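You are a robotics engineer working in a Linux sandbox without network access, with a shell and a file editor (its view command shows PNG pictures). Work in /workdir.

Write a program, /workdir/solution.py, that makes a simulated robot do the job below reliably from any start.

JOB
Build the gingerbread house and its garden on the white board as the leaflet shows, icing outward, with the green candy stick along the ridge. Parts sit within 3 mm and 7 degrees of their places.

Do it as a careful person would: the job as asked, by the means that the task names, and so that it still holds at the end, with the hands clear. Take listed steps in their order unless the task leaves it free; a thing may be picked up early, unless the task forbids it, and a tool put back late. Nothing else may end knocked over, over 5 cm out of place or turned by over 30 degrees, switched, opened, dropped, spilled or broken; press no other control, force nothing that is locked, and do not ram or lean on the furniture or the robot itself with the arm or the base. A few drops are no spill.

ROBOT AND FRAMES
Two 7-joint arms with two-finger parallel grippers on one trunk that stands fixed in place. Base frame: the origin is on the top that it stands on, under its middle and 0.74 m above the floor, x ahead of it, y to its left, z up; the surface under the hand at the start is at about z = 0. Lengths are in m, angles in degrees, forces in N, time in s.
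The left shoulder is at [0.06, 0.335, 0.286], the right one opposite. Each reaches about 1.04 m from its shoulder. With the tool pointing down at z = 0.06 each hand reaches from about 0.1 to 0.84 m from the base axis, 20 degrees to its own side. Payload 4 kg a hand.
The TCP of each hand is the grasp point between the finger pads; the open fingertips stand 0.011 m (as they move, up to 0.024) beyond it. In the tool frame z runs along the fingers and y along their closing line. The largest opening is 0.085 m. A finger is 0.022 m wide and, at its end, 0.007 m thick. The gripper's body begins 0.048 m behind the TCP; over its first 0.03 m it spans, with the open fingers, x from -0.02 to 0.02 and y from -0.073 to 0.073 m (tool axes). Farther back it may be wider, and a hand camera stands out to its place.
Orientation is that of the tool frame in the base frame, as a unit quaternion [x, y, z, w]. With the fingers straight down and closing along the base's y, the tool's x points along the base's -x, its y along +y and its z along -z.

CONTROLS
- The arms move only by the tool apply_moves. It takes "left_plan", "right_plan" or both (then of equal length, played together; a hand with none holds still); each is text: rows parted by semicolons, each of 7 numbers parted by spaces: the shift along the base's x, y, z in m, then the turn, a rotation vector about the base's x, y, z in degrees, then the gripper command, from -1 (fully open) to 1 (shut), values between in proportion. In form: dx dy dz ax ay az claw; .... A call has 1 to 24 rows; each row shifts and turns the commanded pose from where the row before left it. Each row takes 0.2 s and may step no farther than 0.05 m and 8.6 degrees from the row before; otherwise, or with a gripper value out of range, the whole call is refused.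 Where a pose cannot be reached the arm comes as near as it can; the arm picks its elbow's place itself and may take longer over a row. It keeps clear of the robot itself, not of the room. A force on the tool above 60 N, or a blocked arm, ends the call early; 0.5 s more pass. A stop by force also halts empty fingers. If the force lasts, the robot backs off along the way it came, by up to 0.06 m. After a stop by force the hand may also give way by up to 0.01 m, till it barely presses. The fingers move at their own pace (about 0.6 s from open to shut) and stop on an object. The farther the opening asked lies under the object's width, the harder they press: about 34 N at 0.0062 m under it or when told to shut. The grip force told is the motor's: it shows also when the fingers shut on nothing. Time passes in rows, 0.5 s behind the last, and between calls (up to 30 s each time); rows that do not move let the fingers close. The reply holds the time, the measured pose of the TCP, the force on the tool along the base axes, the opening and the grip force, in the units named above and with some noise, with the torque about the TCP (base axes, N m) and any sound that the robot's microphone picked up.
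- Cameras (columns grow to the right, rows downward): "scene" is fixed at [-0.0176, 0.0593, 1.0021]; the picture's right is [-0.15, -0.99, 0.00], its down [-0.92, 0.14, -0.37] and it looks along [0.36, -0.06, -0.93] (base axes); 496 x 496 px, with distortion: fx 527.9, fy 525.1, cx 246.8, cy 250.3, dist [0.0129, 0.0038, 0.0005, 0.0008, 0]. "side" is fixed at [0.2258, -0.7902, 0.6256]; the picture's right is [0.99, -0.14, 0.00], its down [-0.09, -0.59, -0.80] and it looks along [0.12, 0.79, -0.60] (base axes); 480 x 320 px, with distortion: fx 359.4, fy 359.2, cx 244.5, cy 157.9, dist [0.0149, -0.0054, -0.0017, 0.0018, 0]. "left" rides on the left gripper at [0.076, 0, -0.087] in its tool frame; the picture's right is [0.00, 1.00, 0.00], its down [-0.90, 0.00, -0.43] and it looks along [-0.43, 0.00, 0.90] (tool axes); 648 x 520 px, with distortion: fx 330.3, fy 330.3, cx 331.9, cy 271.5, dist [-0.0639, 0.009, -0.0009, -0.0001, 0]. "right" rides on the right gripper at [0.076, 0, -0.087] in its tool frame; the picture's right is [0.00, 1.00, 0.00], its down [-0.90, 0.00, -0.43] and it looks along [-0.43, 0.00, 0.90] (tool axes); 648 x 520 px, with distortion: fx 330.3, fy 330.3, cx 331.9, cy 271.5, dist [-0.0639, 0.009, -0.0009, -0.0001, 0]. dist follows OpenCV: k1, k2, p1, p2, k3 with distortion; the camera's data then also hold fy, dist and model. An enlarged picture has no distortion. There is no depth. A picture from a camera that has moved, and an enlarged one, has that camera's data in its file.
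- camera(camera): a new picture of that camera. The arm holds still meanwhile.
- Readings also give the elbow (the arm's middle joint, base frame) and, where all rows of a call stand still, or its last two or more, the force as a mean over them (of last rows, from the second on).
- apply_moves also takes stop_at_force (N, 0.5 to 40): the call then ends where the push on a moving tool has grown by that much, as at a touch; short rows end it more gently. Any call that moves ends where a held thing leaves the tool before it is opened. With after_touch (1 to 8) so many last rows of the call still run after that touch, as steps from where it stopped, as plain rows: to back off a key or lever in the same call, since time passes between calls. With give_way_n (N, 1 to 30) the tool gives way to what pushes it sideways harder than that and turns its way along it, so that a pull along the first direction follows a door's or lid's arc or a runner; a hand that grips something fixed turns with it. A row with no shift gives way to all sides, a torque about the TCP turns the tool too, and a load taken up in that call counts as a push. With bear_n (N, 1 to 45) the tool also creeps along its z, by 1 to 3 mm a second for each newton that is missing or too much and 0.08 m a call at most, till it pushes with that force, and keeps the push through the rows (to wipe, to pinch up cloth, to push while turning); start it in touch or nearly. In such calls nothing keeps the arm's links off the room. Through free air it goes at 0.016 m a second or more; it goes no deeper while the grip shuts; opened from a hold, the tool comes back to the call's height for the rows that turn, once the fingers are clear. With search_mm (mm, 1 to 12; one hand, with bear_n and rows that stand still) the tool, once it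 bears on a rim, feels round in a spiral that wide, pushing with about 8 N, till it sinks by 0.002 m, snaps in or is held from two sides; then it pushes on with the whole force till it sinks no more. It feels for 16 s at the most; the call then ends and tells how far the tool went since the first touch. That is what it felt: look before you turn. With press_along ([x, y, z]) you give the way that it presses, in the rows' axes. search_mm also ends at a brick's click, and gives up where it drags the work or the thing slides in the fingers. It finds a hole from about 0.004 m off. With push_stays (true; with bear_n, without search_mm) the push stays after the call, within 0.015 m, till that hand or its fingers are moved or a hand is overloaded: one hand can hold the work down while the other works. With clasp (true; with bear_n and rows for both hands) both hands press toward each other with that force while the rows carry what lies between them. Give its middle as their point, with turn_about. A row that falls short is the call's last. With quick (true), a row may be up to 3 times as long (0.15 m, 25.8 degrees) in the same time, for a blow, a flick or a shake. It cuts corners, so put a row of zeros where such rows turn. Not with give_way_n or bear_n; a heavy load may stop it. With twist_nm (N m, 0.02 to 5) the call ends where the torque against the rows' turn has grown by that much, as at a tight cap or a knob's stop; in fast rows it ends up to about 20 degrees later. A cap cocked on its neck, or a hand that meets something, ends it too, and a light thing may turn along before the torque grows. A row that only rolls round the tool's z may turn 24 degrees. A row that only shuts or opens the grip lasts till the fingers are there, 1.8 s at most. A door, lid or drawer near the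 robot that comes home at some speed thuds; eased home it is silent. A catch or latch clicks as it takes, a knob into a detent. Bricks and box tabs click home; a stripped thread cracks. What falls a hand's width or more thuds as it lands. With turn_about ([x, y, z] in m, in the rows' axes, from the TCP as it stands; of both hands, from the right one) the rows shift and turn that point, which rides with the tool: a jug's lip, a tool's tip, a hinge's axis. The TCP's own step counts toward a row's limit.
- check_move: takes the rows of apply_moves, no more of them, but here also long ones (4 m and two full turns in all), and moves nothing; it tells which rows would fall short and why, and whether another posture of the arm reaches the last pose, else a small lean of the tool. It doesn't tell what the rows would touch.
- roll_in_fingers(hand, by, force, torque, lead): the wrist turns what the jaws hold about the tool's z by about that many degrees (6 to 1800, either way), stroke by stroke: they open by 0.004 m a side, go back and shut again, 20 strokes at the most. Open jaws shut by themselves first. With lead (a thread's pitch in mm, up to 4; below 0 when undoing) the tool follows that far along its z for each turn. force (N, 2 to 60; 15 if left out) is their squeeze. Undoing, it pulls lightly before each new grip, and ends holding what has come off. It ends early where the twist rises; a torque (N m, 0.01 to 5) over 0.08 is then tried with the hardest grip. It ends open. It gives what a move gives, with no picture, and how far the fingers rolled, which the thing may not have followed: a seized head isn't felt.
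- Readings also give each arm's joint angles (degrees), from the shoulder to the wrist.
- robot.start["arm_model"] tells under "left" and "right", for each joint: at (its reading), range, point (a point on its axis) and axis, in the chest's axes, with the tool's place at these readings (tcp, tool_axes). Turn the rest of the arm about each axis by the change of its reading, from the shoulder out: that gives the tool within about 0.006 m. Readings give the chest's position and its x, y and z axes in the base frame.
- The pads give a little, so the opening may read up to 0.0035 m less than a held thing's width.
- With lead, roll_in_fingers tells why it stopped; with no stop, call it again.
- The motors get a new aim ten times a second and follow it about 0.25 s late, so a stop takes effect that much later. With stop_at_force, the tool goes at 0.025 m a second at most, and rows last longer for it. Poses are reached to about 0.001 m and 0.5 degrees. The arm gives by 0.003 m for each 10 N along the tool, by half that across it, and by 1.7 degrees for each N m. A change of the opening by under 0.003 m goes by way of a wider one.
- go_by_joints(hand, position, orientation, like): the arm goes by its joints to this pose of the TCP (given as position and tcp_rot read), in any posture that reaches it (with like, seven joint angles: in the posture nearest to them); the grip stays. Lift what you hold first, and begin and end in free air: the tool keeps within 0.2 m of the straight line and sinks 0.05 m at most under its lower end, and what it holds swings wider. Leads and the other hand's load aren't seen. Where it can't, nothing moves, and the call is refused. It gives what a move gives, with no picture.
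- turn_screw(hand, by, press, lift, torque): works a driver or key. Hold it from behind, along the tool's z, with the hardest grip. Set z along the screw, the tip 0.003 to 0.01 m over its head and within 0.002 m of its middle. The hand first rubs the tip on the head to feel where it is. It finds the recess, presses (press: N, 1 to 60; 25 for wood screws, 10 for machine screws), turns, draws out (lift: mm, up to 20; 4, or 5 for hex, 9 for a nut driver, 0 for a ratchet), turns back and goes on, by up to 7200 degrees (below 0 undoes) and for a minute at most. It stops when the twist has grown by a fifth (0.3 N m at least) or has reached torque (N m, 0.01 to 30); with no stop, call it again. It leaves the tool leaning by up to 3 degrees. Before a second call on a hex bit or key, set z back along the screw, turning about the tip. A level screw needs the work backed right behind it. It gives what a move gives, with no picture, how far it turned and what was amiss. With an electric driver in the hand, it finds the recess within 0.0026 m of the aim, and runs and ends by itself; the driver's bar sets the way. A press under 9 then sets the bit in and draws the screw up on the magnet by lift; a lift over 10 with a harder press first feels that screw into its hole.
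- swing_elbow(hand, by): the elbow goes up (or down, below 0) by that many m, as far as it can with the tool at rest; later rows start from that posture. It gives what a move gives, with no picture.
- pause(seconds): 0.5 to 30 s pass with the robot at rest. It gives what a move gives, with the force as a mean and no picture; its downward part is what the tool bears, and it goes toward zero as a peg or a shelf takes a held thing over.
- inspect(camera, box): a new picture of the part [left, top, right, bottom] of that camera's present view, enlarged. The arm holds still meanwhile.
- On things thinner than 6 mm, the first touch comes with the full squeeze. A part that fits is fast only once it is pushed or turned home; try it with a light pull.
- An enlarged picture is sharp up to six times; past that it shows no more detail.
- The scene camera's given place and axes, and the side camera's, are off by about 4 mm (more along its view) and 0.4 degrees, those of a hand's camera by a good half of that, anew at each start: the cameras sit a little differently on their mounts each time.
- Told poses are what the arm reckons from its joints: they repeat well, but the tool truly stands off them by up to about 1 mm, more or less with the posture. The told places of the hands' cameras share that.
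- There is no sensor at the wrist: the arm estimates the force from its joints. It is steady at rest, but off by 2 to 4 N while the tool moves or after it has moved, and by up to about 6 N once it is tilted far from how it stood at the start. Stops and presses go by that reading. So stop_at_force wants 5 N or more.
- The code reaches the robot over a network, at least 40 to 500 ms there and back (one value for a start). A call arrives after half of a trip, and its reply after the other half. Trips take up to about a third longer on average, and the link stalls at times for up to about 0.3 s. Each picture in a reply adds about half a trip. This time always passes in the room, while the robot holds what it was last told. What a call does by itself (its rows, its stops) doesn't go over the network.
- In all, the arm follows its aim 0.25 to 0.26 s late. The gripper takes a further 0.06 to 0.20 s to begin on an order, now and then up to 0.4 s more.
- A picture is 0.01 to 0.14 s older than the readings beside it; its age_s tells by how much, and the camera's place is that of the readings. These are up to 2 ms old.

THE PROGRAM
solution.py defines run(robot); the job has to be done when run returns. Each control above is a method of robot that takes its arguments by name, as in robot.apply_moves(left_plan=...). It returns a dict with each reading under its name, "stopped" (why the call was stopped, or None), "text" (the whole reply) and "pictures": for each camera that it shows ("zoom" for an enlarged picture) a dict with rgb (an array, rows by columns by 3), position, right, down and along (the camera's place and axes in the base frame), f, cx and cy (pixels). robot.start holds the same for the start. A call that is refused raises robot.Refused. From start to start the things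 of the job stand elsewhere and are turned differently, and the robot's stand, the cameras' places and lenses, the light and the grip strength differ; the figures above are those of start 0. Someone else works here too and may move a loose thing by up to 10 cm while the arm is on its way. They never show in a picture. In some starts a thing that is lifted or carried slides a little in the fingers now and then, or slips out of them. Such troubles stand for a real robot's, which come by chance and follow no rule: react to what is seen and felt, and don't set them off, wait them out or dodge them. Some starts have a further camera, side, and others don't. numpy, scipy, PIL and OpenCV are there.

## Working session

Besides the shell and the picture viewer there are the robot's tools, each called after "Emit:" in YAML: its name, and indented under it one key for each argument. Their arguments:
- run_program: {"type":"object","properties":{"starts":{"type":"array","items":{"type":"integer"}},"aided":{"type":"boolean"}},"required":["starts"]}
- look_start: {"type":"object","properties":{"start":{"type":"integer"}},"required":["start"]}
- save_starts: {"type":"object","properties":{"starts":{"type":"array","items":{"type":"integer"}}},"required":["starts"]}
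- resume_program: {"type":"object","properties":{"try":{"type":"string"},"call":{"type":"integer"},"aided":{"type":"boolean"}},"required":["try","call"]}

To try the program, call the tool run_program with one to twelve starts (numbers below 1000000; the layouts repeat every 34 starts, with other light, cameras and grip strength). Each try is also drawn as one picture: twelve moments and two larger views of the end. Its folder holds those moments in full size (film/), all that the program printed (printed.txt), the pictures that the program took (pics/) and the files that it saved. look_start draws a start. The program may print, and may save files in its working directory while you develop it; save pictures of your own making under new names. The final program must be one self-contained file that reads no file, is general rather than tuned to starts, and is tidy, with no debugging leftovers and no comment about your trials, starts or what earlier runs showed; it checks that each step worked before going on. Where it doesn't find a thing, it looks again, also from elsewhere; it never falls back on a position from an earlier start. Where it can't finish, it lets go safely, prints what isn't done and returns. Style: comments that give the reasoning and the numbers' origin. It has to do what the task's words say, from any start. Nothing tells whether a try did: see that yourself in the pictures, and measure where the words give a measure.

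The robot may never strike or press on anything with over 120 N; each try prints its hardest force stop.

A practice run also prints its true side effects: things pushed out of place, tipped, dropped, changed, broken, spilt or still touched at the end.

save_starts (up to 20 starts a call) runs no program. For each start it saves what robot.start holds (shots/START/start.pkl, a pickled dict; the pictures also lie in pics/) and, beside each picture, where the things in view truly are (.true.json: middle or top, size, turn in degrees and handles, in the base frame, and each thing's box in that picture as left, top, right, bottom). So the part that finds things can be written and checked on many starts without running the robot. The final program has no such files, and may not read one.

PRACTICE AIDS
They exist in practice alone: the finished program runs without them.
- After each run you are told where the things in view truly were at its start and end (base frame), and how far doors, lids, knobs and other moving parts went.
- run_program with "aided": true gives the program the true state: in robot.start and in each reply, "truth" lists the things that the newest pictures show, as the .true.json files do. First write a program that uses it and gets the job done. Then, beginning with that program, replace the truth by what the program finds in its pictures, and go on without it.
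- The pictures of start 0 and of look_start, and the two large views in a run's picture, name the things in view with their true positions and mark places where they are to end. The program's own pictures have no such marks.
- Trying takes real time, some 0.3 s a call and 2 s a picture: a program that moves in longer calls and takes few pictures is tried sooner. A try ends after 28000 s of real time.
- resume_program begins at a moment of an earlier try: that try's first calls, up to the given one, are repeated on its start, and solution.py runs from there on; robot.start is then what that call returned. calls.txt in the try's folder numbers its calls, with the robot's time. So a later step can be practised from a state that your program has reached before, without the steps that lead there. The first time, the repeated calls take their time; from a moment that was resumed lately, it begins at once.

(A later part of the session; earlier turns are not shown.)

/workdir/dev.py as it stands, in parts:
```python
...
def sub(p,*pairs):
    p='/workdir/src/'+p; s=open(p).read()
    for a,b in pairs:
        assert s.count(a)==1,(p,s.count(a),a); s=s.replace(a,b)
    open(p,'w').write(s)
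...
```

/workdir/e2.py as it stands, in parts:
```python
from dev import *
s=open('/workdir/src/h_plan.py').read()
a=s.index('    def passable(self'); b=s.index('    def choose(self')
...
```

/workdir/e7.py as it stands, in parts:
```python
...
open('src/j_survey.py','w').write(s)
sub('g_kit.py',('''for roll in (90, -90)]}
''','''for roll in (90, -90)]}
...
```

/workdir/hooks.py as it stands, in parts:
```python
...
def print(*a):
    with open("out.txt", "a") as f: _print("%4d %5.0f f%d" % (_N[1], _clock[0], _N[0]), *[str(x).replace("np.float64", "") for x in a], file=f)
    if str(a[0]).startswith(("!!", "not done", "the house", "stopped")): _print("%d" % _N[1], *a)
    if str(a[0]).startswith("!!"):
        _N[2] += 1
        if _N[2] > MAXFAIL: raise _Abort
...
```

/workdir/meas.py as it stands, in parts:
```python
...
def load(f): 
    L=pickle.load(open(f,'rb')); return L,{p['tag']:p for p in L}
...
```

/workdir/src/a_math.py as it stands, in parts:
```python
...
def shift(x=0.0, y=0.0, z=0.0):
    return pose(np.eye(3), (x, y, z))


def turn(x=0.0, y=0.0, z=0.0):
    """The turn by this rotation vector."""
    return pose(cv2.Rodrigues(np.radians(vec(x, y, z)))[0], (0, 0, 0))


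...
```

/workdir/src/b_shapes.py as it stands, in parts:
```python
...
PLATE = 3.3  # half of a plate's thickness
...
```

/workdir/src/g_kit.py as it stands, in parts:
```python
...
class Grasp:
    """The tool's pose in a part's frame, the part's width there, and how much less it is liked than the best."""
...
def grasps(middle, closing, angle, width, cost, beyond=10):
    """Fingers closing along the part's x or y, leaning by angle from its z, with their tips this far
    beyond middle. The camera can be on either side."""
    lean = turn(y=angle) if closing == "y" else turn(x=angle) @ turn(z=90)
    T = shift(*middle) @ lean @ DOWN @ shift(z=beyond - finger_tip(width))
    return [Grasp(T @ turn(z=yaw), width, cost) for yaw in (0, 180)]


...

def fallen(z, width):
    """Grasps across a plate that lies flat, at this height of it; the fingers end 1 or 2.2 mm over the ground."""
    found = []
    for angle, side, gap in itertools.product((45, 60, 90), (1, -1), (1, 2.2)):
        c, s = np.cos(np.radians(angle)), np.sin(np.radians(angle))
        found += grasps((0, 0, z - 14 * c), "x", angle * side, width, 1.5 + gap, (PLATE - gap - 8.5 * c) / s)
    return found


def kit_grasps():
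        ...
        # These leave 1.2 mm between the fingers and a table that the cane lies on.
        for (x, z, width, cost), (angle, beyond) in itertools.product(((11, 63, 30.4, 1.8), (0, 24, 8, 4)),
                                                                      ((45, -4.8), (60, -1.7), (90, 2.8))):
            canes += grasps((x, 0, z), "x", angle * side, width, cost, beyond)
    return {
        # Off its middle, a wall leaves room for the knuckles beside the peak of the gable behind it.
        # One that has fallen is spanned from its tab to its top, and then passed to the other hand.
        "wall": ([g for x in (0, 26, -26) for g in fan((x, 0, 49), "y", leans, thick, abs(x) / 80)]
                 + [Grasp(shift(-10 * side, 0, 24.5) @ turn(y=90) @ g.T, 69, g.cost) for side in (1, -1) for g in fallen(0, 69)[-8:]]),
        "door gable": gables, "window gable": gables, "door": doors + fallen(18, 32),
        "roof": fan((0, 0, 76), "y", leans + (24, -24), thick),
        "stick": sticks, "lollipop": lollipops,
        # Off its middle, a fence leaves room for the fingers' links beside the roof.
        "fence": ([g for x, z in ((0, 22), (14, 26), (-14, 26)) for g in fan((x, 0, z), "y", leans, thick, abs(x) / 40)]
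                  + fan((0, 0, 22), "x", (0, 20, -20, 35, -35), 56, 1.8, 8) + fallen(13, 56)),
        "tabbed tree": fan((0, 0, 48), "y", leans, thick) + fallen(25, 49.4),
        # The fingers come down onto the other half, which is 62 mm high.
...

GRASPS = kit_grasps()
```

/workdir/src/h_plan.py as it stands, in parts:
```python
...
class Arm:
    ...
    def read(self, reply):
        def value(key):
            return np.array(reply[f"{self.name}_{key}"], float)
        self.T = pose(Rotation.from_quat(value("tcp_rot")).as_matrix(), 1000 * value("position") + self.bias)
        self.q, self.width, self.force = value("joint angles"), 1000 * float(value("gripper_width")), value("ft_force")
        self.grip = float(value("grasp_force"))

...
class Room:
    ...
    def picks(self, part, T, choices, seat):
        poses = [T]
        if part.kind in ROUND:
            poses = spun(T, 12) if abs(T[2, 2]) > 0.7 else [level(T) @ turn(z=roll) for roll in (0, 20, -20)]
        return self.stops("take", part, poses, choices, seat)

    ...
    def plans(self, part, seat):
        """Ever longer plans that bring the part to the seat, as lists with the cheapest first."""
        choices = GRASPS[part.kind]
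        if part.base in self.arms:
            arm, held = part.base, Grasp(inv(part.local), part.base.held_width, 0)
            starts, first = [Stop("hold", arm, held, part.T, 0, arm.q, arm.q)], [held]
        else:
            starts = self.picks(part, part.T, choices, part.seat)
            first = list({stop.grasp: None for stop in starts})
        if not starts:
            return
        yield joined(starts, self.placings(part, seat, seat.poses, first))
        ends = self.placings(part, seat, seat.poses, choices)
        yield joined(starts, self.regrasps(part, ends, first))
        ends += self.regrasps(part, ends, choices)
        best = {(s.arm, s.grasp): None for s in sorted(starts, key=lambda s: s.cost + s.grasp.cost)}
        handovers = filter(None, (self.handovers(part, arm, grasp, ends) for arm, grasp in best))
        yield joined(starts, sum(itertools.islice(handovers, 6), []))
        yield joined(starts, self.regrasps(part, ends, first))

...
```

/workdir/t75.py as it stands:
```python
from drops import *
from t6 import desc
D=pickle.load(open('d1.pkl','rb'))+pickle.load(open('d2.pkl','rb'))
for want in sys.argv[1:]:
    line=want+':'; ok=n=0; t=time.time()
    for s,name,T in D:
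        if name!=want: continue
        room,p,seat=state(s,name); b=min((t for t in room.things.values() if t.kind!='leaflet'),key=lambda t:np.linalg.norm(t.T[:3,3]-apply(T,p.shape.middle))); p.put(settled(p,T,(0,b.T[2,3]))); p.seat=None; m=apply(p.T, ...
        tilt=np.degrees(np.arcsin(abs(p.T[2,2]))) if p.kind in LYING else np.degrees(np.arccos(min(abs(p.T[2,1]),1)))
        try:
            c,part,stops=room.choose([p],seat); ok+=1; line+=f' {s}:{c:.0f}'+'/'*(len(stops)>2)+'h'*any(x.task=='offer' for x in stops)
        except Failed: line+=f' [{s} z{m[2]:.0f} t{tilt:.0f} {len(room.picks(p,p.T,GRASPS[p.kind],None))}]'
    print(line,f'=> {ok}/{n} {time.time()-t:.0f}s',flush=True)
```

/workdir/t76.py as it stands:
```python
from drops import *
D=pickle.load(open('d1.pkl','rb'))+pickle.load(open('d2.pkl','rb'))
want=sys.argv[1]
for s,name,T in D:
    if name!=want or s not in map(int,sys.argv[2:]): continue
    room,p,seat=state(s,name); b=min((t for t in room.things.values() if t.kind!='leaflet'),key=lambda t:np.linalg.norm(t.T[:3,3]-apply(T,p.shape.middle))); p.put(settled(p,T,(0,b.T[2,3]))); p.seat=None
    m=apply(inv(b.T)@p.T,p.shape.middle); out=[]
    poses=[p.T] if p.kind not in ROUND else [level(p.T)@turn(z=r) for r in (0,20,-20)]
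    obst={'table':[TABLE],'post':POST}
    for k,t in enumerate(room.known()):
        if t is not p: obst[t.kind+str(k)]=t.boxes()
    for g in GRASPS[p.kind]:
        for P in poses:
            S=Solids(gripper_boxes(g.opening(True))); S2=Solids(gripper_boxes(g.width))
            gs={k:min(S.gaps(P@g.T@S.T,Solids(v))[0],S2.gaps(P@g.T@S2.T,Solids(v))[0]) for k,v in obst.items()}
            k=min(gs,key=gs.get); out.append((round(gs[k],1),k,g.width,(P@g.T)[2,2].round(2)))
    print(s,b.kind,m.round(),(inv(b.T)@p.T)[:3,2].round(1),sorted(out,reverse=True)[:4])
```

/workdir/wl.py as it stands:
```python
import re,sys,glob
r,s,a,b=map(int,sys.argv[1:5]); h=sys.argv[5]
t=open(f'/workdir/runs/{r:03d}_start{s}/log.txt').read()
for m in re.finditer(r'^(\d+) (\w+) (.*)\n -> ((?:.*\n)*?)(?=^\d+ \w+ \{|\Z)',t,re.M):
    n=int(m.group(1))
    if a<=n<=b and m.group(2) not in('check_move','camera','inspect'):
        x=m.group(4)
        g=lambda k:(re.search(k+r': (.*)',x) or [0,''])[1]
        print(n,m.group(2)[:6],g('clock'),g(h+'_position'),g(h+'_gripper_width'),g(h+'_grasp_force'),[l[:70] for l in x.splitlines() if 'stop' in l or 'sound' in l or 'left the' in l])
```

```bash
cd /workdir && echo 107; python wl.py 37 107 378 414 left | cut -c1-130 | tail -22; echo 130; grep -v refit runs/037_start130/out.txt | awk '$1>=700 && $1<=718' | cut -c1-140;  python wl.py 37 130 704 718 right | cut -c1-170; for x in 030_start112:410 030_start113:296 032_start113:435; do grep -v refit runs/${x%:*}/out.txt | awk -v n=${x#*:} '$1>=n-12 && $1<=n' | cut -c1-130; echo; done
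```

```text
107
384 apply_ 765.0 [0.2899, -0.0487, 0.1033] 0.03 18.6 []
385 apply_ 766.1 [0.289, -0.0484, 0.1006] 0.03 18.1 []
386 apply_ 767.8 [0.2889, -0.0482, 0.0991] 0.03 18.2 ['stopped in row 4 (left hand): the force on the tool changed by as much']
388 apply_ 770.4 [0.2894, -0.0484, 0.1215] 0.03 18.5 []
390 apply_ 773.1 [0.2863, -0.046, 0.108] 0.03 18.5 []
391 apply_ 774.4 [0.2871, -0.0455, 0.1045] 0.03 18.7 []
392 apply_ 775.7 [0.2869, -0.0456, 0.1008] 0.03 18.3 []
393 apply_ 776.8 [0.2873, -0.0457, 0.1042] 0.03 18.5 []
394 apply_ 778.0 [0.2865, -0.0459, 0.1007] 0.03 17.9 []
395 apply_ 779.7 [0.2862, -0.046, 0.0991] 0.03 18.9 ['stopped in row 4 (left hand): the force on the tool changed by as much']
397 apply_ 782.4 [0.2866, -0.046, 0.1208] 0.03 18.3 []
399 apply_ 785.2 [0.2852, -0.0499, 0.1077] 0.03 18.7 []
400 apply_ 786.5 [0.2859, -0.0489, 0.1046] 0.03 18.5 []
401 apply_ 787.8 [0.2855, -0.0494, 0.101] 0.03 18.2 []
402 apply_ 789.5 [0.2854, -0.0491, 0.0988] 0.03 18.1 ['stopped in row 4 (left hand): the force on the tool changed by as much']
404 apply_ 792.1 [0.2855, -0.0488, 0.1205] 0.03 18.9 []
406 apply_ 794.9 [0.2895, -0.0494, 0.1078] 0.03 18.6 []
407 apply_ 796.2 [0.2891, -0.0485, 0.1047] 0.03 18.0 []
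408 apply_ 797.5 [0.2893, -0.0483, 0.101] 0.03 18.9 []
409 apply_ 799.2 [0.2893, -0.0485, 0.0993] 0.03 18.2 ['stopped in row 4 (left hand): the force on the tool changed by as much']
411 apply_ 801.9 [0.2894, -0.0487, 0.1217] 0.03 18.6 []
413 apply_ 805.1 [0.2856, -0.0434, 0.1071] 0.0248 0.1 ['stopped in row 5 (left hand): the held thing left the tool; the comman']
130
 700  1318 f253 !! lollipop: the fingers closed to 20.0 mm
 707  1334 f253 over board 0.89 0.88 [2. 1.]
 707  1334 f253 over large rack 1.0 1.0 [5. 0.]
 707  1334 f253 over small rack 1.0 1.0 [5. 0.]
 707  1334 f253 over leaflet 1.0 0.61 [72.  1.]
 707  1334 f253 plan lollipop 1.9 [('leave', 'left', 'lollipop')] 26 [-0.5   0.   -0.87] [-2.  0. 63.]
 714  1359 f255  at [-0.2  0.7 -1.3  0.  -0.3  0.1]
 715  1360 f255  grip 26.0 20.0 21.6 3.8
 717  1363 f256 !! lollipop: it slipped out of the fingers
704 apply_ 1326.4 [0.0131, -0.6053, 0.45] 0.0372 0.1 []
705 apply_ 1332.0 [0.0131, -0.6053, 0.45] 0.0372 0.0 []
706 apply_ 1333.7 [0.0131, -0.6053, 0.45] 0.0372 0.1 []
709 apply_ 1347.2 [0.0131, -0.6053, 0.45] 0.0372 0.0 []
710 apply_ 1352.7 [0.0132, -0.6053, 0.4499] 0.0372 0.1 []
711 apply_ 1353.6 [0.0132, -0.6053, 0.4499] 0.0372 0.0 []
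713 apply_ 1357.7 [0.0131, -0.6053, 0.4499] 0.0372 0.0 []
714 apply_ 1358.8 [0.0131, -0.6054, 0.4499] 0.0372 0.0 []
715 apply_ 1360.2 [0.0131, -0.6053, 0.4499] 0.0372 0.1 []
716 apply_ 1362.7 [0.0131, -0.6053, 0.4499] 0.0372 0.1 ['stopped in row 8 (left hand): the held thing left the tool; the comman']
 398   708 f151  at [-0.7 -0.5  0.1 -0.  -0.1  0.2]
 399   709 f151  grip 30.4 24.4 30.1 17.9
 403   716 f153  held 0.86 208 0.5 2.7 False
 406   721 f153   line [ 0.8  0.6  0.5 -0.1  0.1  0.4]
 408   738 f153   search stopped in row 2 (right hand): the held thing left the tool; the commanded pose is now the measured one s
 408   738 f153  in -1.8 [-1.4 -1.7  1.8  0.3 -0.5  1.1]
 409   738 f154  held 0.56 122 1.0 2.0 True
 410   740 f154 !! right cane: it slipped out of the fingers

 292   489 f94  at [ 0.1  0.5 -0.6  0.1 -0.1 -0.1]
 293   490 f94  grip 11 5 10.8 15.0
 296   497 f94 !! candy stick: it slipped out of the fingers

 424   696 f152  verify 1 [-0.2 -0.  -0.   0.  -0.  -0.1]
 424   696 f152  verify 1 [-0.2 -0.  -0.   0.  -0.  -0.1]
 424   696 f152 plan left cane 2.2 [('leave', 'left', 'left cane')] 30.4 [ 0.   -0.17 -0.98] [11.  3. 54.]
 431   716 f155  at [0.9 0.3 0.2 0.2 0.4 0. ]
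 432   718 f155  grip 30.4 24.4 30.0 16.4
 435   723 f155 !! left cane: it slipped out of the fingers
```

```bash
cd /workdir && python - <<'E'
import glob,re
for f in sorted(glob.glob('runs/03[78]_start*/out.txt')):
    L=open(f).read().splitlines(); cur=None; out=[]
    for l in L:
        t=l[10:].split(None,1)[1] if len(l)>12 and len(l[10:].split(None,1))>1 else ''
        if t.startswith('plan '): 
            cur='lollipop' in t[:16]
            if cur: out.append('| P'+str(t.count("'leave'"))+('h' if 'offer' in t else '')+' '+re.sub(r'\s+',' ',t[t.rindex(')]')+2:]))
        elif cur:
            t=t.strip()
            if t.startswith('grip'): out.append('w'+t.split()[3])
            if t.startswith('in '): out.append('in'+t.split()[1])
            if t.startswith('measured'): out.append('M')
            if t.startswith('!!'): out.append('!'+t[13:24])
            if t.startswith('early'): out.append('E')
    print(f[5:17],' '.join(out)[:330])
E
```

```text
037_start104 | P1  26 [-0.87 0. -0.5 ] [-4. 0. 65.] w23.9 M | P1  23.900000000000002 [-0.86 0.04 -0.51] [-4. 1. 64.] in16.9 in16.6 in16.6 in15.8 in15.9 in15.9 in15.7 in15.5 in15.0 !it has slid M | P2  23.900000000000002 [-0.92 0.02 -0.39] [-5. 1. 64.] in-0.4 | P1  26 [-0.97 0. -0.26] [-5. 0. 66.] w23.9 M | P1  23.900000000000002 [-0.96 -0.05
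037_start107 
037_start110 | P2  26 [-0.97 0. 0.26] [-5. 0. 68.] w23.9 M | P2  23.900000000000002 [-0.97 -0.04 0.23] [-5. -0. 68.] in-0.7 | P1  26 [-0.87 0. -0.5 ] [-4. 0. 65.] w23.9 M | P1  23.900000000000002 [-0.86 -0.01 -0.51] [-4. -0. 64.] in1.9
037_start113 
037_start116 | P1  26 [-0.71 0. -0.71] [-4. 0. 63.] w24.0 M | P1  24.0 [-0.71 0.01 -0.7 ] [-3. 0. 63.] in1.7
037_start119 | P1  26 [-0.97 0.15 -0.21] [-5. 1. 66.] w25.2 M | P1  25.2 [-0.95 0.23 -0.22] [-5. 2. 64.] in0.9
037_start122 
037_start123 | P1  26 [-0.97 0. -0.26] [-5. 0. 66.] w24.1 M | P1  24.1 [-0.95 -0. -0.3 ] [-5. 0. 65.] in2.0
037_start128 | P2  26 [-0.87 0. 0.5 ] [-4. 0. 69.] w24.1 M | P2  24.1 [-0.87 -0. 0.49] [-2. -0. 68.] in-0.7 | P1  26 [-0.71 0. -0.71] [-4. 0. 63.] w24.1 M | P1  24.1 [-0.71 0.01 -0.7 ] [-3. 0. 64.] in1.5
037_start130 | P1  5 [-0.87 0. -0.5 ] [-2. 0. 37.] w3.6 M | P1  3.6 [-0.86 0. -0.5 ] [-2. 0. 36.] !it has slid M | P1  3.6 [-0.87 0. -0.49] [-2. -0. 36.] in2.4 | P1  26 [-0.5 0. -0.87] [-2. 0. 63.] w22.8 in15.6 in15.2 in15.1 in14.2 in13.5 !it didn't g M | P1  22.8 [-0.39 0.06 -0.92] [-4. 1. 59.] in17.4 in17.2 in17.0 in16.7 in16.6 in2.4 | P1 
037_start132 | P1  26 [-0.97 0. -0.26] [-5. 0. 66.] w24.3 M | P1  24.299999999999997 [-0.95 0.11 -0.28] [-5. 1. 64.] in16.5 in16.2 in2.2
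037_start135 | P1  26 [-0.97 0. -0.26] [-5. 0. 66.] w24.5 M | P1  24.5 [-0.96 -0.03 -0.3 ] [-5. -0. 65.] in1.3 | P1  26 [-0.5 0. -0.87] [-2. 0. 63.] w24.8 in1.6
038_start107 
038_start113 | P1  26 [-0.71 0.41 -0.58] [-4. 2. 64.] w24.8 M | P1  25.2 [-0.73 0.35 -0.58] [-3. 1. 65.] !it has slid M | P1  24.400000000000002 [-0.74 0.47 -0.48] [-2. 2. 65.] in13.8 in14.2 in13.7 in14.1 in13.9 !it didn't g M | P1  24.400000000000002 [-0.74 0.51 -0.44] [-2. 3. 64.] in13.6 in13.8 in14.0 in13.4 !it didn't g M | P1  24.4000000
038_start122 | P1  26 [-0.97 0. -0.26] [-5. 0. 66.] w24.5 M | P1  24.5 [-0.97 0.02 -0.26] [-3. 0. 67.] in1.8
038_start130 | P1  26 [-0.87 0.39 -0.31] [-6. -1. 68.] w24.0 M | P1  24.0 [-0.87 0.37 -0.32] [-5. -2. 68.] in-1.2
038_start306 | P1  26 [-0.97 0.15 -0.21] [-5. 1. 66.] w24.7 M | P1  24.7 [-0.96 0.13 -0.26] [-4. 0. 66.] in0.8
038_start310 | P1  26 [-0.87 0. -0.5 ] [-4. 0. 65.] w24.5 M | P1  24.5 [-0.86 -0.04 -0.5 ] [-3. -0. 64.] in2.0
038_start313 | P1  26 [-0.97 0. -0.26] [-5. 0. 66.] w24.4 M | P1  24.400000000000002 [-0.97 0.01 -0.25] [-3. 0. 67.] in1.9
038_start315 
038_start319 | P1  26 [-0.97 -0.15 -0.21] [-5. -1. 66.] w24.8 M | P1  24.8 [-0.99 -0.06 -0.15] [-4. 0. 67.] in13.7 in-0.7
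038_start325 | P1  26 [-0.97 -0.15 -0.21] [-5. -1. 66.] w24.8 M | P1  24.8 [-0.96 -0.16 -0.22] [-4. -1. 66.] in-0.3
038_start330 
038_start333 | P1  26 [-0.87 -0.29 -0.41] [-4. -1. 65.] w24.8 M | P1  24.8 [-0.87 -0.23 -0.43] [-3. -1. 65.] in1.0
```

```bash
cd /workdir && export OMP_NUM_THREADS=1 && python - <<'E'
import pickle
from collections import Counter
print(Counter(n for s,n,T in pickle.load(open('d1.pkl','rb'))+pickle.load(open('d2.pkl','rb'))))
E
(timeout 550 python t75.py "left cane" "lollipop" "candy stick" "door" > o1.txt &  timeout 550 python t75.py "right fence" "left wall" "door gable" "right roof" "pointed tree half" > o2.txt; wait); cat o1.txt o2.txt
```

```text
Counter({'left cane': 20, 'candy stick': 20, 'lollipop': 20, 'left wall': 20, 'left roof': 20, 'door': 20, 'left fence': 20, 'tabbed tree half': 20, 'pointed tree half': 20, 'door gable': 20})
left cane: 0:7/ 1:9/h 2:8/ 3:4 4:7/ [5 z24 t0 0] [6 z24 t0 0] [7 z28 t21 0] 8:9/h 9:9/h [10 z15 t0 0] 11:7/ [12 z24 t0 0] 13:5/ 14:7/ 15:5/ 16:9/h 17:11/h 18:4 19:5/ => 15/20 51s
lollipop: 0:3 1:7/ [2 z32 t0 0] 3:4 4:6 5:8/ 6:11/ 7:5 8:9/ 9:6 10:4 11:8/ 12:4 13:5 14:3 15:6 16:5 17:3 18:7/ 19:3 => 19/20 100s
candy stick: 0:3 [1 z26 t0 0] 2:4 3:3 4:5 5:2 6:5/ [7 z26 t0 0] 8:3 9:3 10:2 11:4 [12 z26 t0 0] [13 z26 t0 0] 14:3 15:3 16:3 17:3 18:4 [19 z26 t0 0] => 15/20 5s
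door: 0:12/ [1 z23 t0 12] [2 z25 t0 10] [3 z3 t0 0] [4 z3 t0 0] [5 z23 t0 0] [6 z3 t0 0] [7 z3 t0 0] 8:8 [9 z28 t85 0] [10 z3 t0 0] [11 z25 t0 8] [12 z3 t0 0] [13 z25 t0 0] [14 z3 t0 16] 15:6 [16 z38 t76 0] [17 z23 t0 0] [18 z38 t90 0] 19:6/ => 4/20 24s
right fence: => 0/0 0s
left wall: [0 z21 t16 0] 1:7/h [2 z17 t24 0] [3 z23 t35 0] [4 z16 t22 0] 5:7/h 6:7/h [7 z25 t0 0] [8 z15 t20 0] [9 z16 t22 0] [10 z25 t0 0] 11:6/h 12:7/h [13 z15 t19 0] 14:8/h 15:7/h [16 z56 t72 0] [17 z17 t25 0] [18 z25 t0 0] 19:7/h => 8/20 21s
door gable: [0 z25 t0 0] [1 z23 t0 0] [2 z16 t14 0] [3 z25 t8 0] [4 z25 t0 0] [5 z25 t0 0] [6 z25 t0 0] [7 z25 t0 0] [8 z25 t0 0] [9 z25 t0 0] [10 z25 t0 0] [11 z16 t16 0] [12 z25 t0 0] [13 z23 t0 0] [14 z25 t0 0] [15 z25 t0 0] [16 z19 t20 0] [17 z20 t19 0] [18 z23 t0 0] [19 z23 t15 0] => 0/20 1s
right roof: => 0/0 0s
pointed tree half: 0:7/h 1:8/h [2 z42 t29 0] [3 z23 t0 0] [4 z13 t27 0] 5:7/h 6:9/ [7 z13 t26 0] [8 z11 t20 0] 9:7/h [10 z23 t0 0] 11:8/h 12:7/h [13 z3 t0 0] 14:2 [15 z3 t0 0] [16 z23 t55 0] 17:6/h [18 z30 t78 0] [19 z14 t31 0] => 9/20 15s
```

```bash
cd /workdir && for x in 023_start104:89 029_start104:260 029_start101:133 029_start105:139 029_start107:161 030_start114:205 032_start104:233 032_start122:200; do echo "== $x"; grep -v refit runs/${x%:*}/out.txt | awk -v n=${x#*:} '$1>=n-9 && $1<=n' | tail -4 | cut -c1-150; done; python wl.py 29 104 255 260 right | cut -c1-150;  python wl.py 29 104 255 260 left | cut -c1-150
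```

```text
== 023_start104:89
  87   220 f15 over large rack 0.76 0.74 [5. 0.]
  87   220 f15 over small rack 0.88 0.91 [11.  0.]
  87   220 f15 over leaflet 0.06 0.04 [105.  24.]
  89   231 f15 !! left wall: it slipped out of the fingers
== 029_start104:260
 254   520 f90   fingers [  0.97 255.42]
 258   525 f94   fingers [  0.89 248.25]
 260   533 f97 !! left roof: it slipped out of the fingers
== 029_start101:133
 129   258 f43  held 0.91 0.5 2.6 False
 132   262 f43   line [-0.   0.4 -0.5 -0.  -0.   0.3]
 133   264 f43 !! door: it slipped out of the fingers
== 029_start105:139
 130   262 f49 plan door 1.3 [('leave', 'left', 'door')] 32 [ 0.    0.34 -0.94] [ 0. -6. 20.]
 137   277 f51  at [ 0.2  0.4 -0.5  0.1  0.2  0.4]
 138   278 f51  grip 32 30.4 13.1
 139   279 f51 !! door: it slipped out of the fingers
== 029_start107:161
 157   355 f55  at [ 1.2  0.8  0.  -0.5  0.   0. ]
 158   356 f55  grip 32 30.7 5.8
 161   361 f55 !! door: it slipped out of the fingers
== 030_start114:205
 200   375 f63   line [ 0.2  0.   0.5 -0.4  0.   0.4]
 201   376 f63  in 7.2 [-0.3  0.2 -7.2  0.1  0.  -0.3]
 202   378 f63 !! door: it didn't go in
 205   384 f64 !! door: it slipped out of the fingers
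== 032_start104:233
 226   468 f124 plan door 3.7 [('leave', 'left', 'a slot of the small rack'), ('take', 'left', 'a slot of the small rack'), ('leave', 'left', 'door')]
 230   479 f131  slide 0.76 248 [ 0.   0.7 -0.1  0.8  0.1 -0.2]
 230   479 f131 !! door: it has slid in the fingers
 233   484 f132 !! door: it slipped out of the fingers
== 032_start122:200
 196   388 f95  slide 0.95 119 [ 0.2 -0.8  0.6 -0.5 -0.   0.2]
 198   390 f95  in -1.8 [-0.6  0.5  1.8 -0.1 -0.2 -0.1]
 198   390 f96  slide 0.96 99 [-0.  -1.1  9.9 -2.3  0.3  0.4]
 200   392 f97 !! door: it slipped out of the fingers
256 apply_ 525.4 [0.0127, -0.6062, 0.4497] 0.0128 0.1 []
260 apply_ 533.1 [0.0127, -0.6063, 0.4496] 0.0128 0.0 ['stopped in row 24 (left hand): the held thing left the tool; the comma']
256 apply_ 525.4 [0.3507, 0.1996, 0.4194] 0.0071 6.1 []
260 apply_ 533.1 [0.3503, 0.2087, 0.3652] 0.0063 0.1 ['stopped in row 24 (left hand): the held thing left the tool; the comma']
```

```bash
cd /workdir && python - <<'E'
import glob,re
for f in sorted(glob.glob('runs/03[678]_start*/out.txt')):
    L=open(f).read().splitlines(); cur=None; out=[]
    for l in L:
        t=l[10:].split(None,1)[1].strip() if len(l)>12 and len(l[10:].split(None,1))>1 else ''
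        if t.startswith('plan '): cur=t[5:t.index('[')].rsplit(' ',2)[0]
        if t.startswith('measured') and cur!='lollipop': out.append(cur+re.sub(r'\s+',' ',t[8:]))
        if t.startswith('hook'): out.append(t)
    if out: print(f[5:17],' | '.join(out)[:400])
E
```

```text
037_start110 left cane [ -1.7 -0.9 -1.9 6.8 -3.9 -15.6]
037_start113 left cane [ -5.6 -0.1 -2.7 -0.1 -15.2 0.4]
037_start122 right roof [-0.9 0.6 1.2 -1.1 -0.1 -0.1]
037_start132 left wall [ 0.6 -0.7 1.5 1.4 0.2 0.1]
038_start107 door gable [ 0.4 -0.6 3.4 0.9 0.3 0.3]
038_start122 right roof [-0.8 1.6 1.8 -2.2 -0.3 0.5]
038_start130 hook 2.8 2.8
038_start310 left cane [ 0.2 -0.1 -0.4 -1.1 0.5 5.5]
038_start313 door [ 1. 0.3 -0.7 -0.1 -0. 0.1]
038_start315 door gable [ 0.9 -0.2 -1.2 0.2 -0.1 0.4] | door gable [ 0.3 -0.1 -0. 0.2 0.1 0. ]
038_start319 left roof [-0.2 -1.6 2. 2.3 0.6 0.2]
038_start325 right roof [-1.2 1.9 2.4 -2.4 0. 0.1] | hook -9.0 -9.0
038_start330 door [ 0.2 0.5 -0.3 -0.1 -0.6 0.1] | hook -2.9 -2.9
038_start333 hook -2.7 -2.7
```

```bash
cd /workdir && export OMP_NUM_THREADS=1 && python t76.py door 1 2 3 4 5 6 7 10 11 12 13 14 17 | sed 's/np.float64//g' | cut -c1-220; python t76.py "left cane" 5 6 7 10 12 | sed 's/np.float64//g' | cut -c1-220; python t76.py "candy stick" 1 7 12 13 19 | sed 's/np.float64//g' | cut -c1-220; sed -n 95,131p src/b_shapes.py
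```

```text
1 board [-106.    3.    3.] [ 1.  -0.1  0. ] [((2.2), 'board0', 32, (-1.0)), ((1.0), 'board0', 32, (-1.0)), ((-9.8), 'door gable6', 32, (-1.0)), ((-11.0), 'door gable6', 32, (-1.0))]
2 small rack [ -18. -114.    3.] [1.  0.2 0. ] [((1.3), 'fence11', 32, (-1.0)), ((1.3), 'fence11', 32, (-1.0)), ((1.0), 'small rack2', 32, (-1.0)), ((1.0), 'small rack2', 32, (-1.0))]
3 small rack [-103.  -65.  -19.] [ 0.2 -1.   0. ] [((-10.7), 'small rack2', 32, (-1.0)), ((-10.7), 'small rack2', 32, (-1.0)), ((-11.4), 'small rack2', 32, (-0.87)), ((-11.4), 'small rack2', 32, (-0.87))]
4 small rack [-124.  -63.  -19.] [-0.1 -1.   0. ] [((2.2), 'table', 32, (-0.71)), ((2.2), 'table', 32, (-0.71)), ((2.2), 'table', 32, (-0.87)), ((2.2), 'table', 32, (-0.87))]
5 board [62.  0.  3.] [ 0.6 -0.8  0. ] [((-2.1), 'door gable6', 32, (-0.5)), ((-2.1), 'door gable6', 32, (-0.71)), ((-2.1), 'door gable6', 32, (-0.71)), ((-2.9), 'door gable6', 32, (-0.71))]
6 small rack [ -40. -161.  -19.] [-0.8 -0.6  0. ] [((-8.7), 'small rack2', 32, (-0.71)), ((-9.5), 'small rack2', 32, (-0.71)), ((-10.3), 'small rack2', 32, (-0.87)), ((-10.3), 'small rack2', 32, (-0.87))]
7 small rack [-94. -44. -19.] [ 0.1 -1.   0. ] [((-13.9), 'small rack2', 32, (-1.0)), ((-13.9), 'small rack2', 32, (-1.0)), ((-14.9), 'small rack2', 32, (-1.0)), ((-14.9), 'small rack2', 32, (-1.0))]
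10 board [ 96. 134. -17.] [-1.   0.1  0. ] [((-5.2), 'board0', 32, (-0.71)), ((-5.2), 'board0', 32, (-0.71)), ((-5.4), 'board0', 32, (-0.71)), ((-5.4), 'board0', 32, (-0.71))]
11 small rack [ -94. -109.    3.] [-1.  -0.1  0. ] [((4.2), 'board0', 32, (-0.87)), ((4.2), 'board0', 32, (-0.87)), ((4.2), 'board0', 32, (-1.0)), ((4.2), 'board0', 32, (-1.0))]
12 board [ -27. -124.  -17.] [-1.  -0.2  0. ] [((-10.0), 'board0', 32, (-1.0)), ((-10.0), 'board0', 32, (-1.0)), ((-10.0), 'board0', 32, (-1.0)), ((-10.0), 'board0', 32, (-1.0))]
13 small rack [ -34. -120.    3.] [0.4 0.9 0. ] [((2.2), 'small rack2', 32, (-1.0)), ((2.2), 'small rack2', 32, (-1.0)), ((1.0), 'small rack2', 32, (-1.0)), ((1.0), 'small rack2', 32, (-1.0))]
14 board [  17. -152.  -17.] [-0.2  1.   0. ] [((2.2), 'table', 32, (-0.87)), ((2.2), 'table', 32, (-1.0)), ((2.2), 'table', 32, (-1.0)), ((1.0), 'table', 32, (-0.87))]
17 board [-51. -62.   3.] [0.7 0.7 0. ] [((-14.7), 'wall4', 32, (-1.0)), ((-14.7), 'wall4', 32, (-1.0)), ((-14.7), 'wall4', 32, (-1.0)), ((-14.7), 'wall4', 32, (-1.0))]
5 board [  6. -77.   4.] [0.8 0.6 0. ] [((-14.8), 'roof9', 29.8, (-0.49)), ((-17.3), 'tabbed tree13', 30.4, (-0.5)), ((-17.8), 'roof9', 30.4, (-1.0)), ((-17.8), 'roof9', 30.4, (-1.0))]
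6 board [-114.  -49.    4.] [0.4 0.9 0. ] [((-6.1), 'fence11', 8, (-1.0)), ((-6.1), 'fence11', 8, (-1.0)), ((-21.6), 'roof8', 8, (-0.87)), ((-24.8), 'roof8', 30.4, (-1.0))]
7 board [ 57. -70.   8.] [-0.7  0.6  0.4] [((-8.4), 'fence12', 8, (-0.98)), ((-8.4), 'fence12', 8, (-0.98)), ((-10.1), 'fence12', 8, (-0.99)), ((-19.7), 'stick17', 8, (-0.99))]
10 small rack [-81. -34.  -7.] [-0.5  0.8  0. ] [((-0.3), 'small rack2', 8, (-0.99)), ((-0.3), 'small rack2', 8, (-0.99)), ((-1.8), 'small rack2', 8, (-0.71)), ((-2.1), 'small rack2', 8, (-0.87))]
12 board [-14. -75.   4.] [-0.6  0.8  0. ] [((-8.1), 'roof8', 8, (-1.0)), ((-10.2), 'roof8', 8, (-1.0)), ((-25.1), 'roof9', 8, (-0.87)), ((-25.1), 'roof9', 8, (-0.87))]
1 board [-116.   54.    6.] [-0.1 -1.   0. ] [((-3.0), 'board0', 11, (-0.88)), ((-3.0), 'board0', 11, (-0.88)), ((-3.2), 'roof8', 11, (-0.77)), ((-3.2), 'roof8', 11, (-0.77))]
7 board [ 80. -12.   6.] [-0.8  0.6  0. ] [((-11.8), 'pointed tree14', 11, (-1.0)), ((-13.9), 'roof9', 11, (-0.94)), ((-14.4), 'roof9', 11, (-1.0)), ((-15.6), 'pointed tree14', 11, (-0.88))]
12 board [ 50. -67.   6.] [-0.9  0.4  0. ] [((-5.1), 'board0', 11, (-0.94)), ((-5.1), 'board0', 11, (-0.94)), ((-11.1), 'roof9', 11, (-1.0)), ((-13.4), 'roof9', 11, (-0.88))]
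13 board [59. 89.  6.] [-0.2 -1.   0. ] [((-8.3), 'roof9', 11, (-0.94)), ((-8.3), 'roof9', 11, (-0.94)), ((-17.5), 'roof9', 11, (-1.0)), ((-17.5), 'roof9', 11, (-1.0))]
19 board [104.  -1.   6.] [-0.6 -0.8  0. ] [((-2.4), 'pointed tree14', 11, (-0.94)), ((-2.4), 'pointed tree14', 11, (-0.94)), ((-3.5), 'board0', 11, (-0.66)), ((-3.5), 'board0', 11, (-0.66))]
    """A rectangle of these half sizes with round corners."""
    return mirrored(arc(x - radius, middle - z + radius, radius, -90, 0, 4)
                    + arc(x - radius, middle + z - radius, radius, 0, 90, 4))


def tab(half):
    return [(half - 1.5, -10), (half, -8), (half, 0)]


APEX = 105.5  # the gables' peak over the board; their slopes fall at 45 degrees
SLOPE = shift(z=APEX) @ turn(y=45)  # x down the right-hand slope, z out of it


def gable(doorway):
    lug = apply(SLOPE, vec((61, 0, 0), (61, 0, 7.5), (59.5, 0, 10), (48.5, 0, 10), (47, 0, 7.5), (47, 0, 0)))
    half = [(35, 0), (36.2, 2.5), (36.2, 29.5), (43.8, 29.5), (43.8, 2.5), (45, 0), (56, 0), (56, APEX - 56)]
    half = doorway + half + [(x, z) for x, _, z in lug] + [(0, APEX)]
    shape = Shape().prism([mirrored(half)], PLATE, "ginger").slabs((56, 0, APEX - 56))
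    shape.box((0, -PLATE, -66), (66, PLATE, 0), SLOPE)
    for side in (np.eye(4), turn(z=180)):
        shape.box((60, -PLATE, -30), (79, PLATE, 0), side @ SLOPE).box((47, -PLATE, 0), (61, PLATE, 10), side @ SLOPE)
    return shape.finish()


def kit():
    boughs = [(31, 0), (31, 4), (19, 24.2), (24.7, 24.2), (14, 45), (18.7, 45)]
    wall = tab(25) + [(60, 0), (60, 59), (50, 59), (48.8, 56.5), (48.8, 29.5), (41.2, 29.5), (41.2, 56.5), (40, 59)]
    fence = tab(18) + [(28, 0), (28, 26), (21, 34), (14, 26), (7, 34), (0, 26)]
    tabbed = tab(15) + boughs + [(9.6, 62), (5, 62), (3.8, 59.5), (3.8, 31)]
    pointed = [(3.8, 31), (3.8, 2.5), (5, 0)] + boughs + [(0, 80)]
    lug_holes = [[(x - 4.2, 29), (x - 4.2, 44.4), (x + 4.2, 44.4), (x + 4.2, 29)] for x in (-45, 45)]
    hook = [(11 - x, z) for x, z in arc(0, 65.5, 11, 0, 185, 9)] + [(21.7, 62), (21.5, 59)]
    ball = np.radians(np.linspace(11, 172, 11))
    return {
        "wall": Shape().prism([mirrored(wall)], PLATE, "ginger").slabs((60, 0, 59), (25, -10, 0)).finish(),
        "door gable": gable(arc(0, 28, 13, 84, 0, 6) + [(13, 0)]),
        "window gable": gable([]),
```

```bash
cd /workdir && export OMP_NUM_THREADS=1 && cat > e4.py <<'E'
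from dev import *
sub('g_kit.py',
('''def fallen(z, width):
    """Grasps across a plate that lies flat, at this height of it; the fingers end 1 or 2.2 mm over the ground."""
    found = []
    for angle, side, gap in itertools.product((45, 60, 90), (1, -1), (1, 2.2)):
        c, s = np.cos(np.radians(angle)), np.sin(np.radians(angle))
        found += grasps((0, 0, z - 14 * c), "x", angle * side, width, 1.5 + gap, (PLATE - gap - 8.5 * c) / s)
    return found
''','''def fallen(z, width, angles=(45, 60, 90), gaps=(1, 2.2), half=PLATE, T=np.eye(4), cost=1.5):
    """Grasps across a part that lies flat and is twice half thick. The fingers end gaps over the ground, at
    this z of the part."""
    found = []
    for angle, side, gap in itertools.product(angles, (1, -1), gaps):
        c, s = np.cos(np.radians(angle)), np.sin(np.radians(angle))
        found += grasps((0, 0, z - 14 * c), "x", angle * side, width, cost + gap, (half - gap - 8.5 * abs(c)) / s)
    return [Grasp(T @ g.T, width, g.cost) for g in found]
'''),
('''                 + [Grasp(shift(-10 * side, 0, 24.5) @ turn(y=90) @ g.T, 69, g.cost) for side in (1, -1) for g in fallen(0, 69)[-8:]]),''',
 '''                 + [g for x in (10, -10) for g in fallen(0, 69, [90], T=shift(x, 0, 24.5) @ turn(y=90))]),'''),
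('''GRASPS = kit_grasps()
''','''def rescue_grasps():
    """Further grasps, from all sides, for a part that has fallen among other things."""
    angles = (25, 45, 65, 90, 115, 135, 155)
    return {"cane": ([g for z in (5, 15, 25, 35, 45) for g in fallen(z, 8, angles, [1.2], 4, cost=4)]
                     + fallen(66, 30.4, (25, 115, 135), [1.2], 4, shift(11), 4)),
            "stick": [g for z in (6, 25, 45, 65, 85, 105, 124) for g in fallen(z, 11, angles, [1.2], 5.5, turn(z=90), 4)],
            "door": [g for z in (6, 26) for g in fallen(z, 32, angles, [1], cost=4)] + fallen(0, 56, [90], T=shift(z=18) @ turn(y=90), cost=4),
            "fence": fallen(13, 56, (25, 115, 135, 155), [1], cost=4) + fallen(0, 44, angles, [1], T=shift(z=12) @ turn(y=90), cost=4),
            "tabbed tree": fallen(0, 72, [90], T=shift(z=26) @ turn(y=90), cost=4) + fallen(25, 49.4, (115, 135), cost=4),
            "wall": [g for x in (10, -10) for g in fallen(0, 69, (55, 125), T=shift(x, 0, 24.5) @ turn(y=90), cost=4)],
            "door gable": [g for x in (34.5, -34.5) for g in fallen(15, 43, [90], T=shift(x), cost=4)]}


GRASPS, RESCUES = kit_grasps(), rescue_grasps()
'''))
sub('h_plan.py',
('''            starts = self.picks(part, part.T, choices, part.seat)
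''','''            starts = self.picks(part, part.T, choices + ([] if part.seat else RESCUES.get(part.kind, [])), part.seat)
'''))
E
python e4.py; (timeout 550 python t75.py "left cane" "candy stick" "door" > o1.txt &  timeout 550 python t75.py "left fence" "left wall" "tabbed tree half" "door gable" > o2.txt; wait); cat o1.txt o2.txt
```

```text
left cane: 0:7/ 1:9/h 2:8/ 3:4 4:7/ [5 z24 t0 0] [6 z24 t0 0] [7 z28 t21 0] 8:9/h 9:9/h [10 z15 t0 0] 11:7/ 12:10/h 13:5/ 14:7/ 15:5/ 16:9/h 17:11/h 18:4 19:5/ => 16/20 62s
candy stick: 0:3 1:8 2:4 3:3 4:5 5:2 6:5/ 7:8 8:3 9:3 10:2 11:4 12:8 13:6 14:3 15:3 16:3 17:3 18:4 19:7 => 20/20 38s
door: 0:12/ [1 z23 t0 12] [2 z25 t0 10] 3:18/h [4 z3 t0 0] [5 z23 t0 0] [6 z3 t0 0] [7 z3 t0 0] 8:8 9:13/h 10:13/h [11 z25 t0 8] 12:14/h [13 z25 t0 0] [14 z3 t0 16] 15:6 [16 z38 t76 0] [17 z23 t0 0] [18 z38 t90 0] 19:6/ => 8/20 69s
left fence: [0 z14 t24 0] 1:9/h [2 z20 t37 0] 3:11/h 4:10/ 5:9/h 6:10/h 7:8/h 8:9/h 9:10/h 10:9/h 11:10/h 12:9/h 13:3 14:9/h 15:9/h 16:9/h 17:13/h [18 z15 t25 0] 19:9/h => 17/20 114s
left wall: 0:11/h 1:7/h [2 z17 t24 0] [3 z23 t35 0] [4 z16 t22 0] 5:7/h 6:7/h [7 z25 t0 0] [8 z15 t20 0] [9 z16 t22 0] 10:10/h 11:6/h 12:7/h [13 z15 t19 0] 14:8/h 15:7/h [16 z56 t72 0] [17 z17 t25 0] [18 z25 t0 0] 19:7/h => 10/20 29s
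tabbed tree half: 0:5/h 1:7/h 2:7/h 3:14/h 4:7/h 5:6/h 6:14/h [7 z16 t20 0] [8 z13 t21 0] 9:7/h 10:15/h [11 z18 t23 0] [12 z25 t0 0] 13:8/h [14 z3 t0 0] 15:6/h 16:7/h 17:6/h [18 z23 t0 0] [19 z14 t24 0] => 13/20 49s
door gable: 0:8/h 1:9/h 2:8/h 3:9/h 4:9/h 5:9/h 6:8/h 7:9/h 8:9/h [9 z25 t0 0] 10:9/h 11:9/h 12:9/h 13:9/h 14:9/h 15:8/h 16:8/h 17:8/h 18:9/h 19:9/h => 19/20 25s
```

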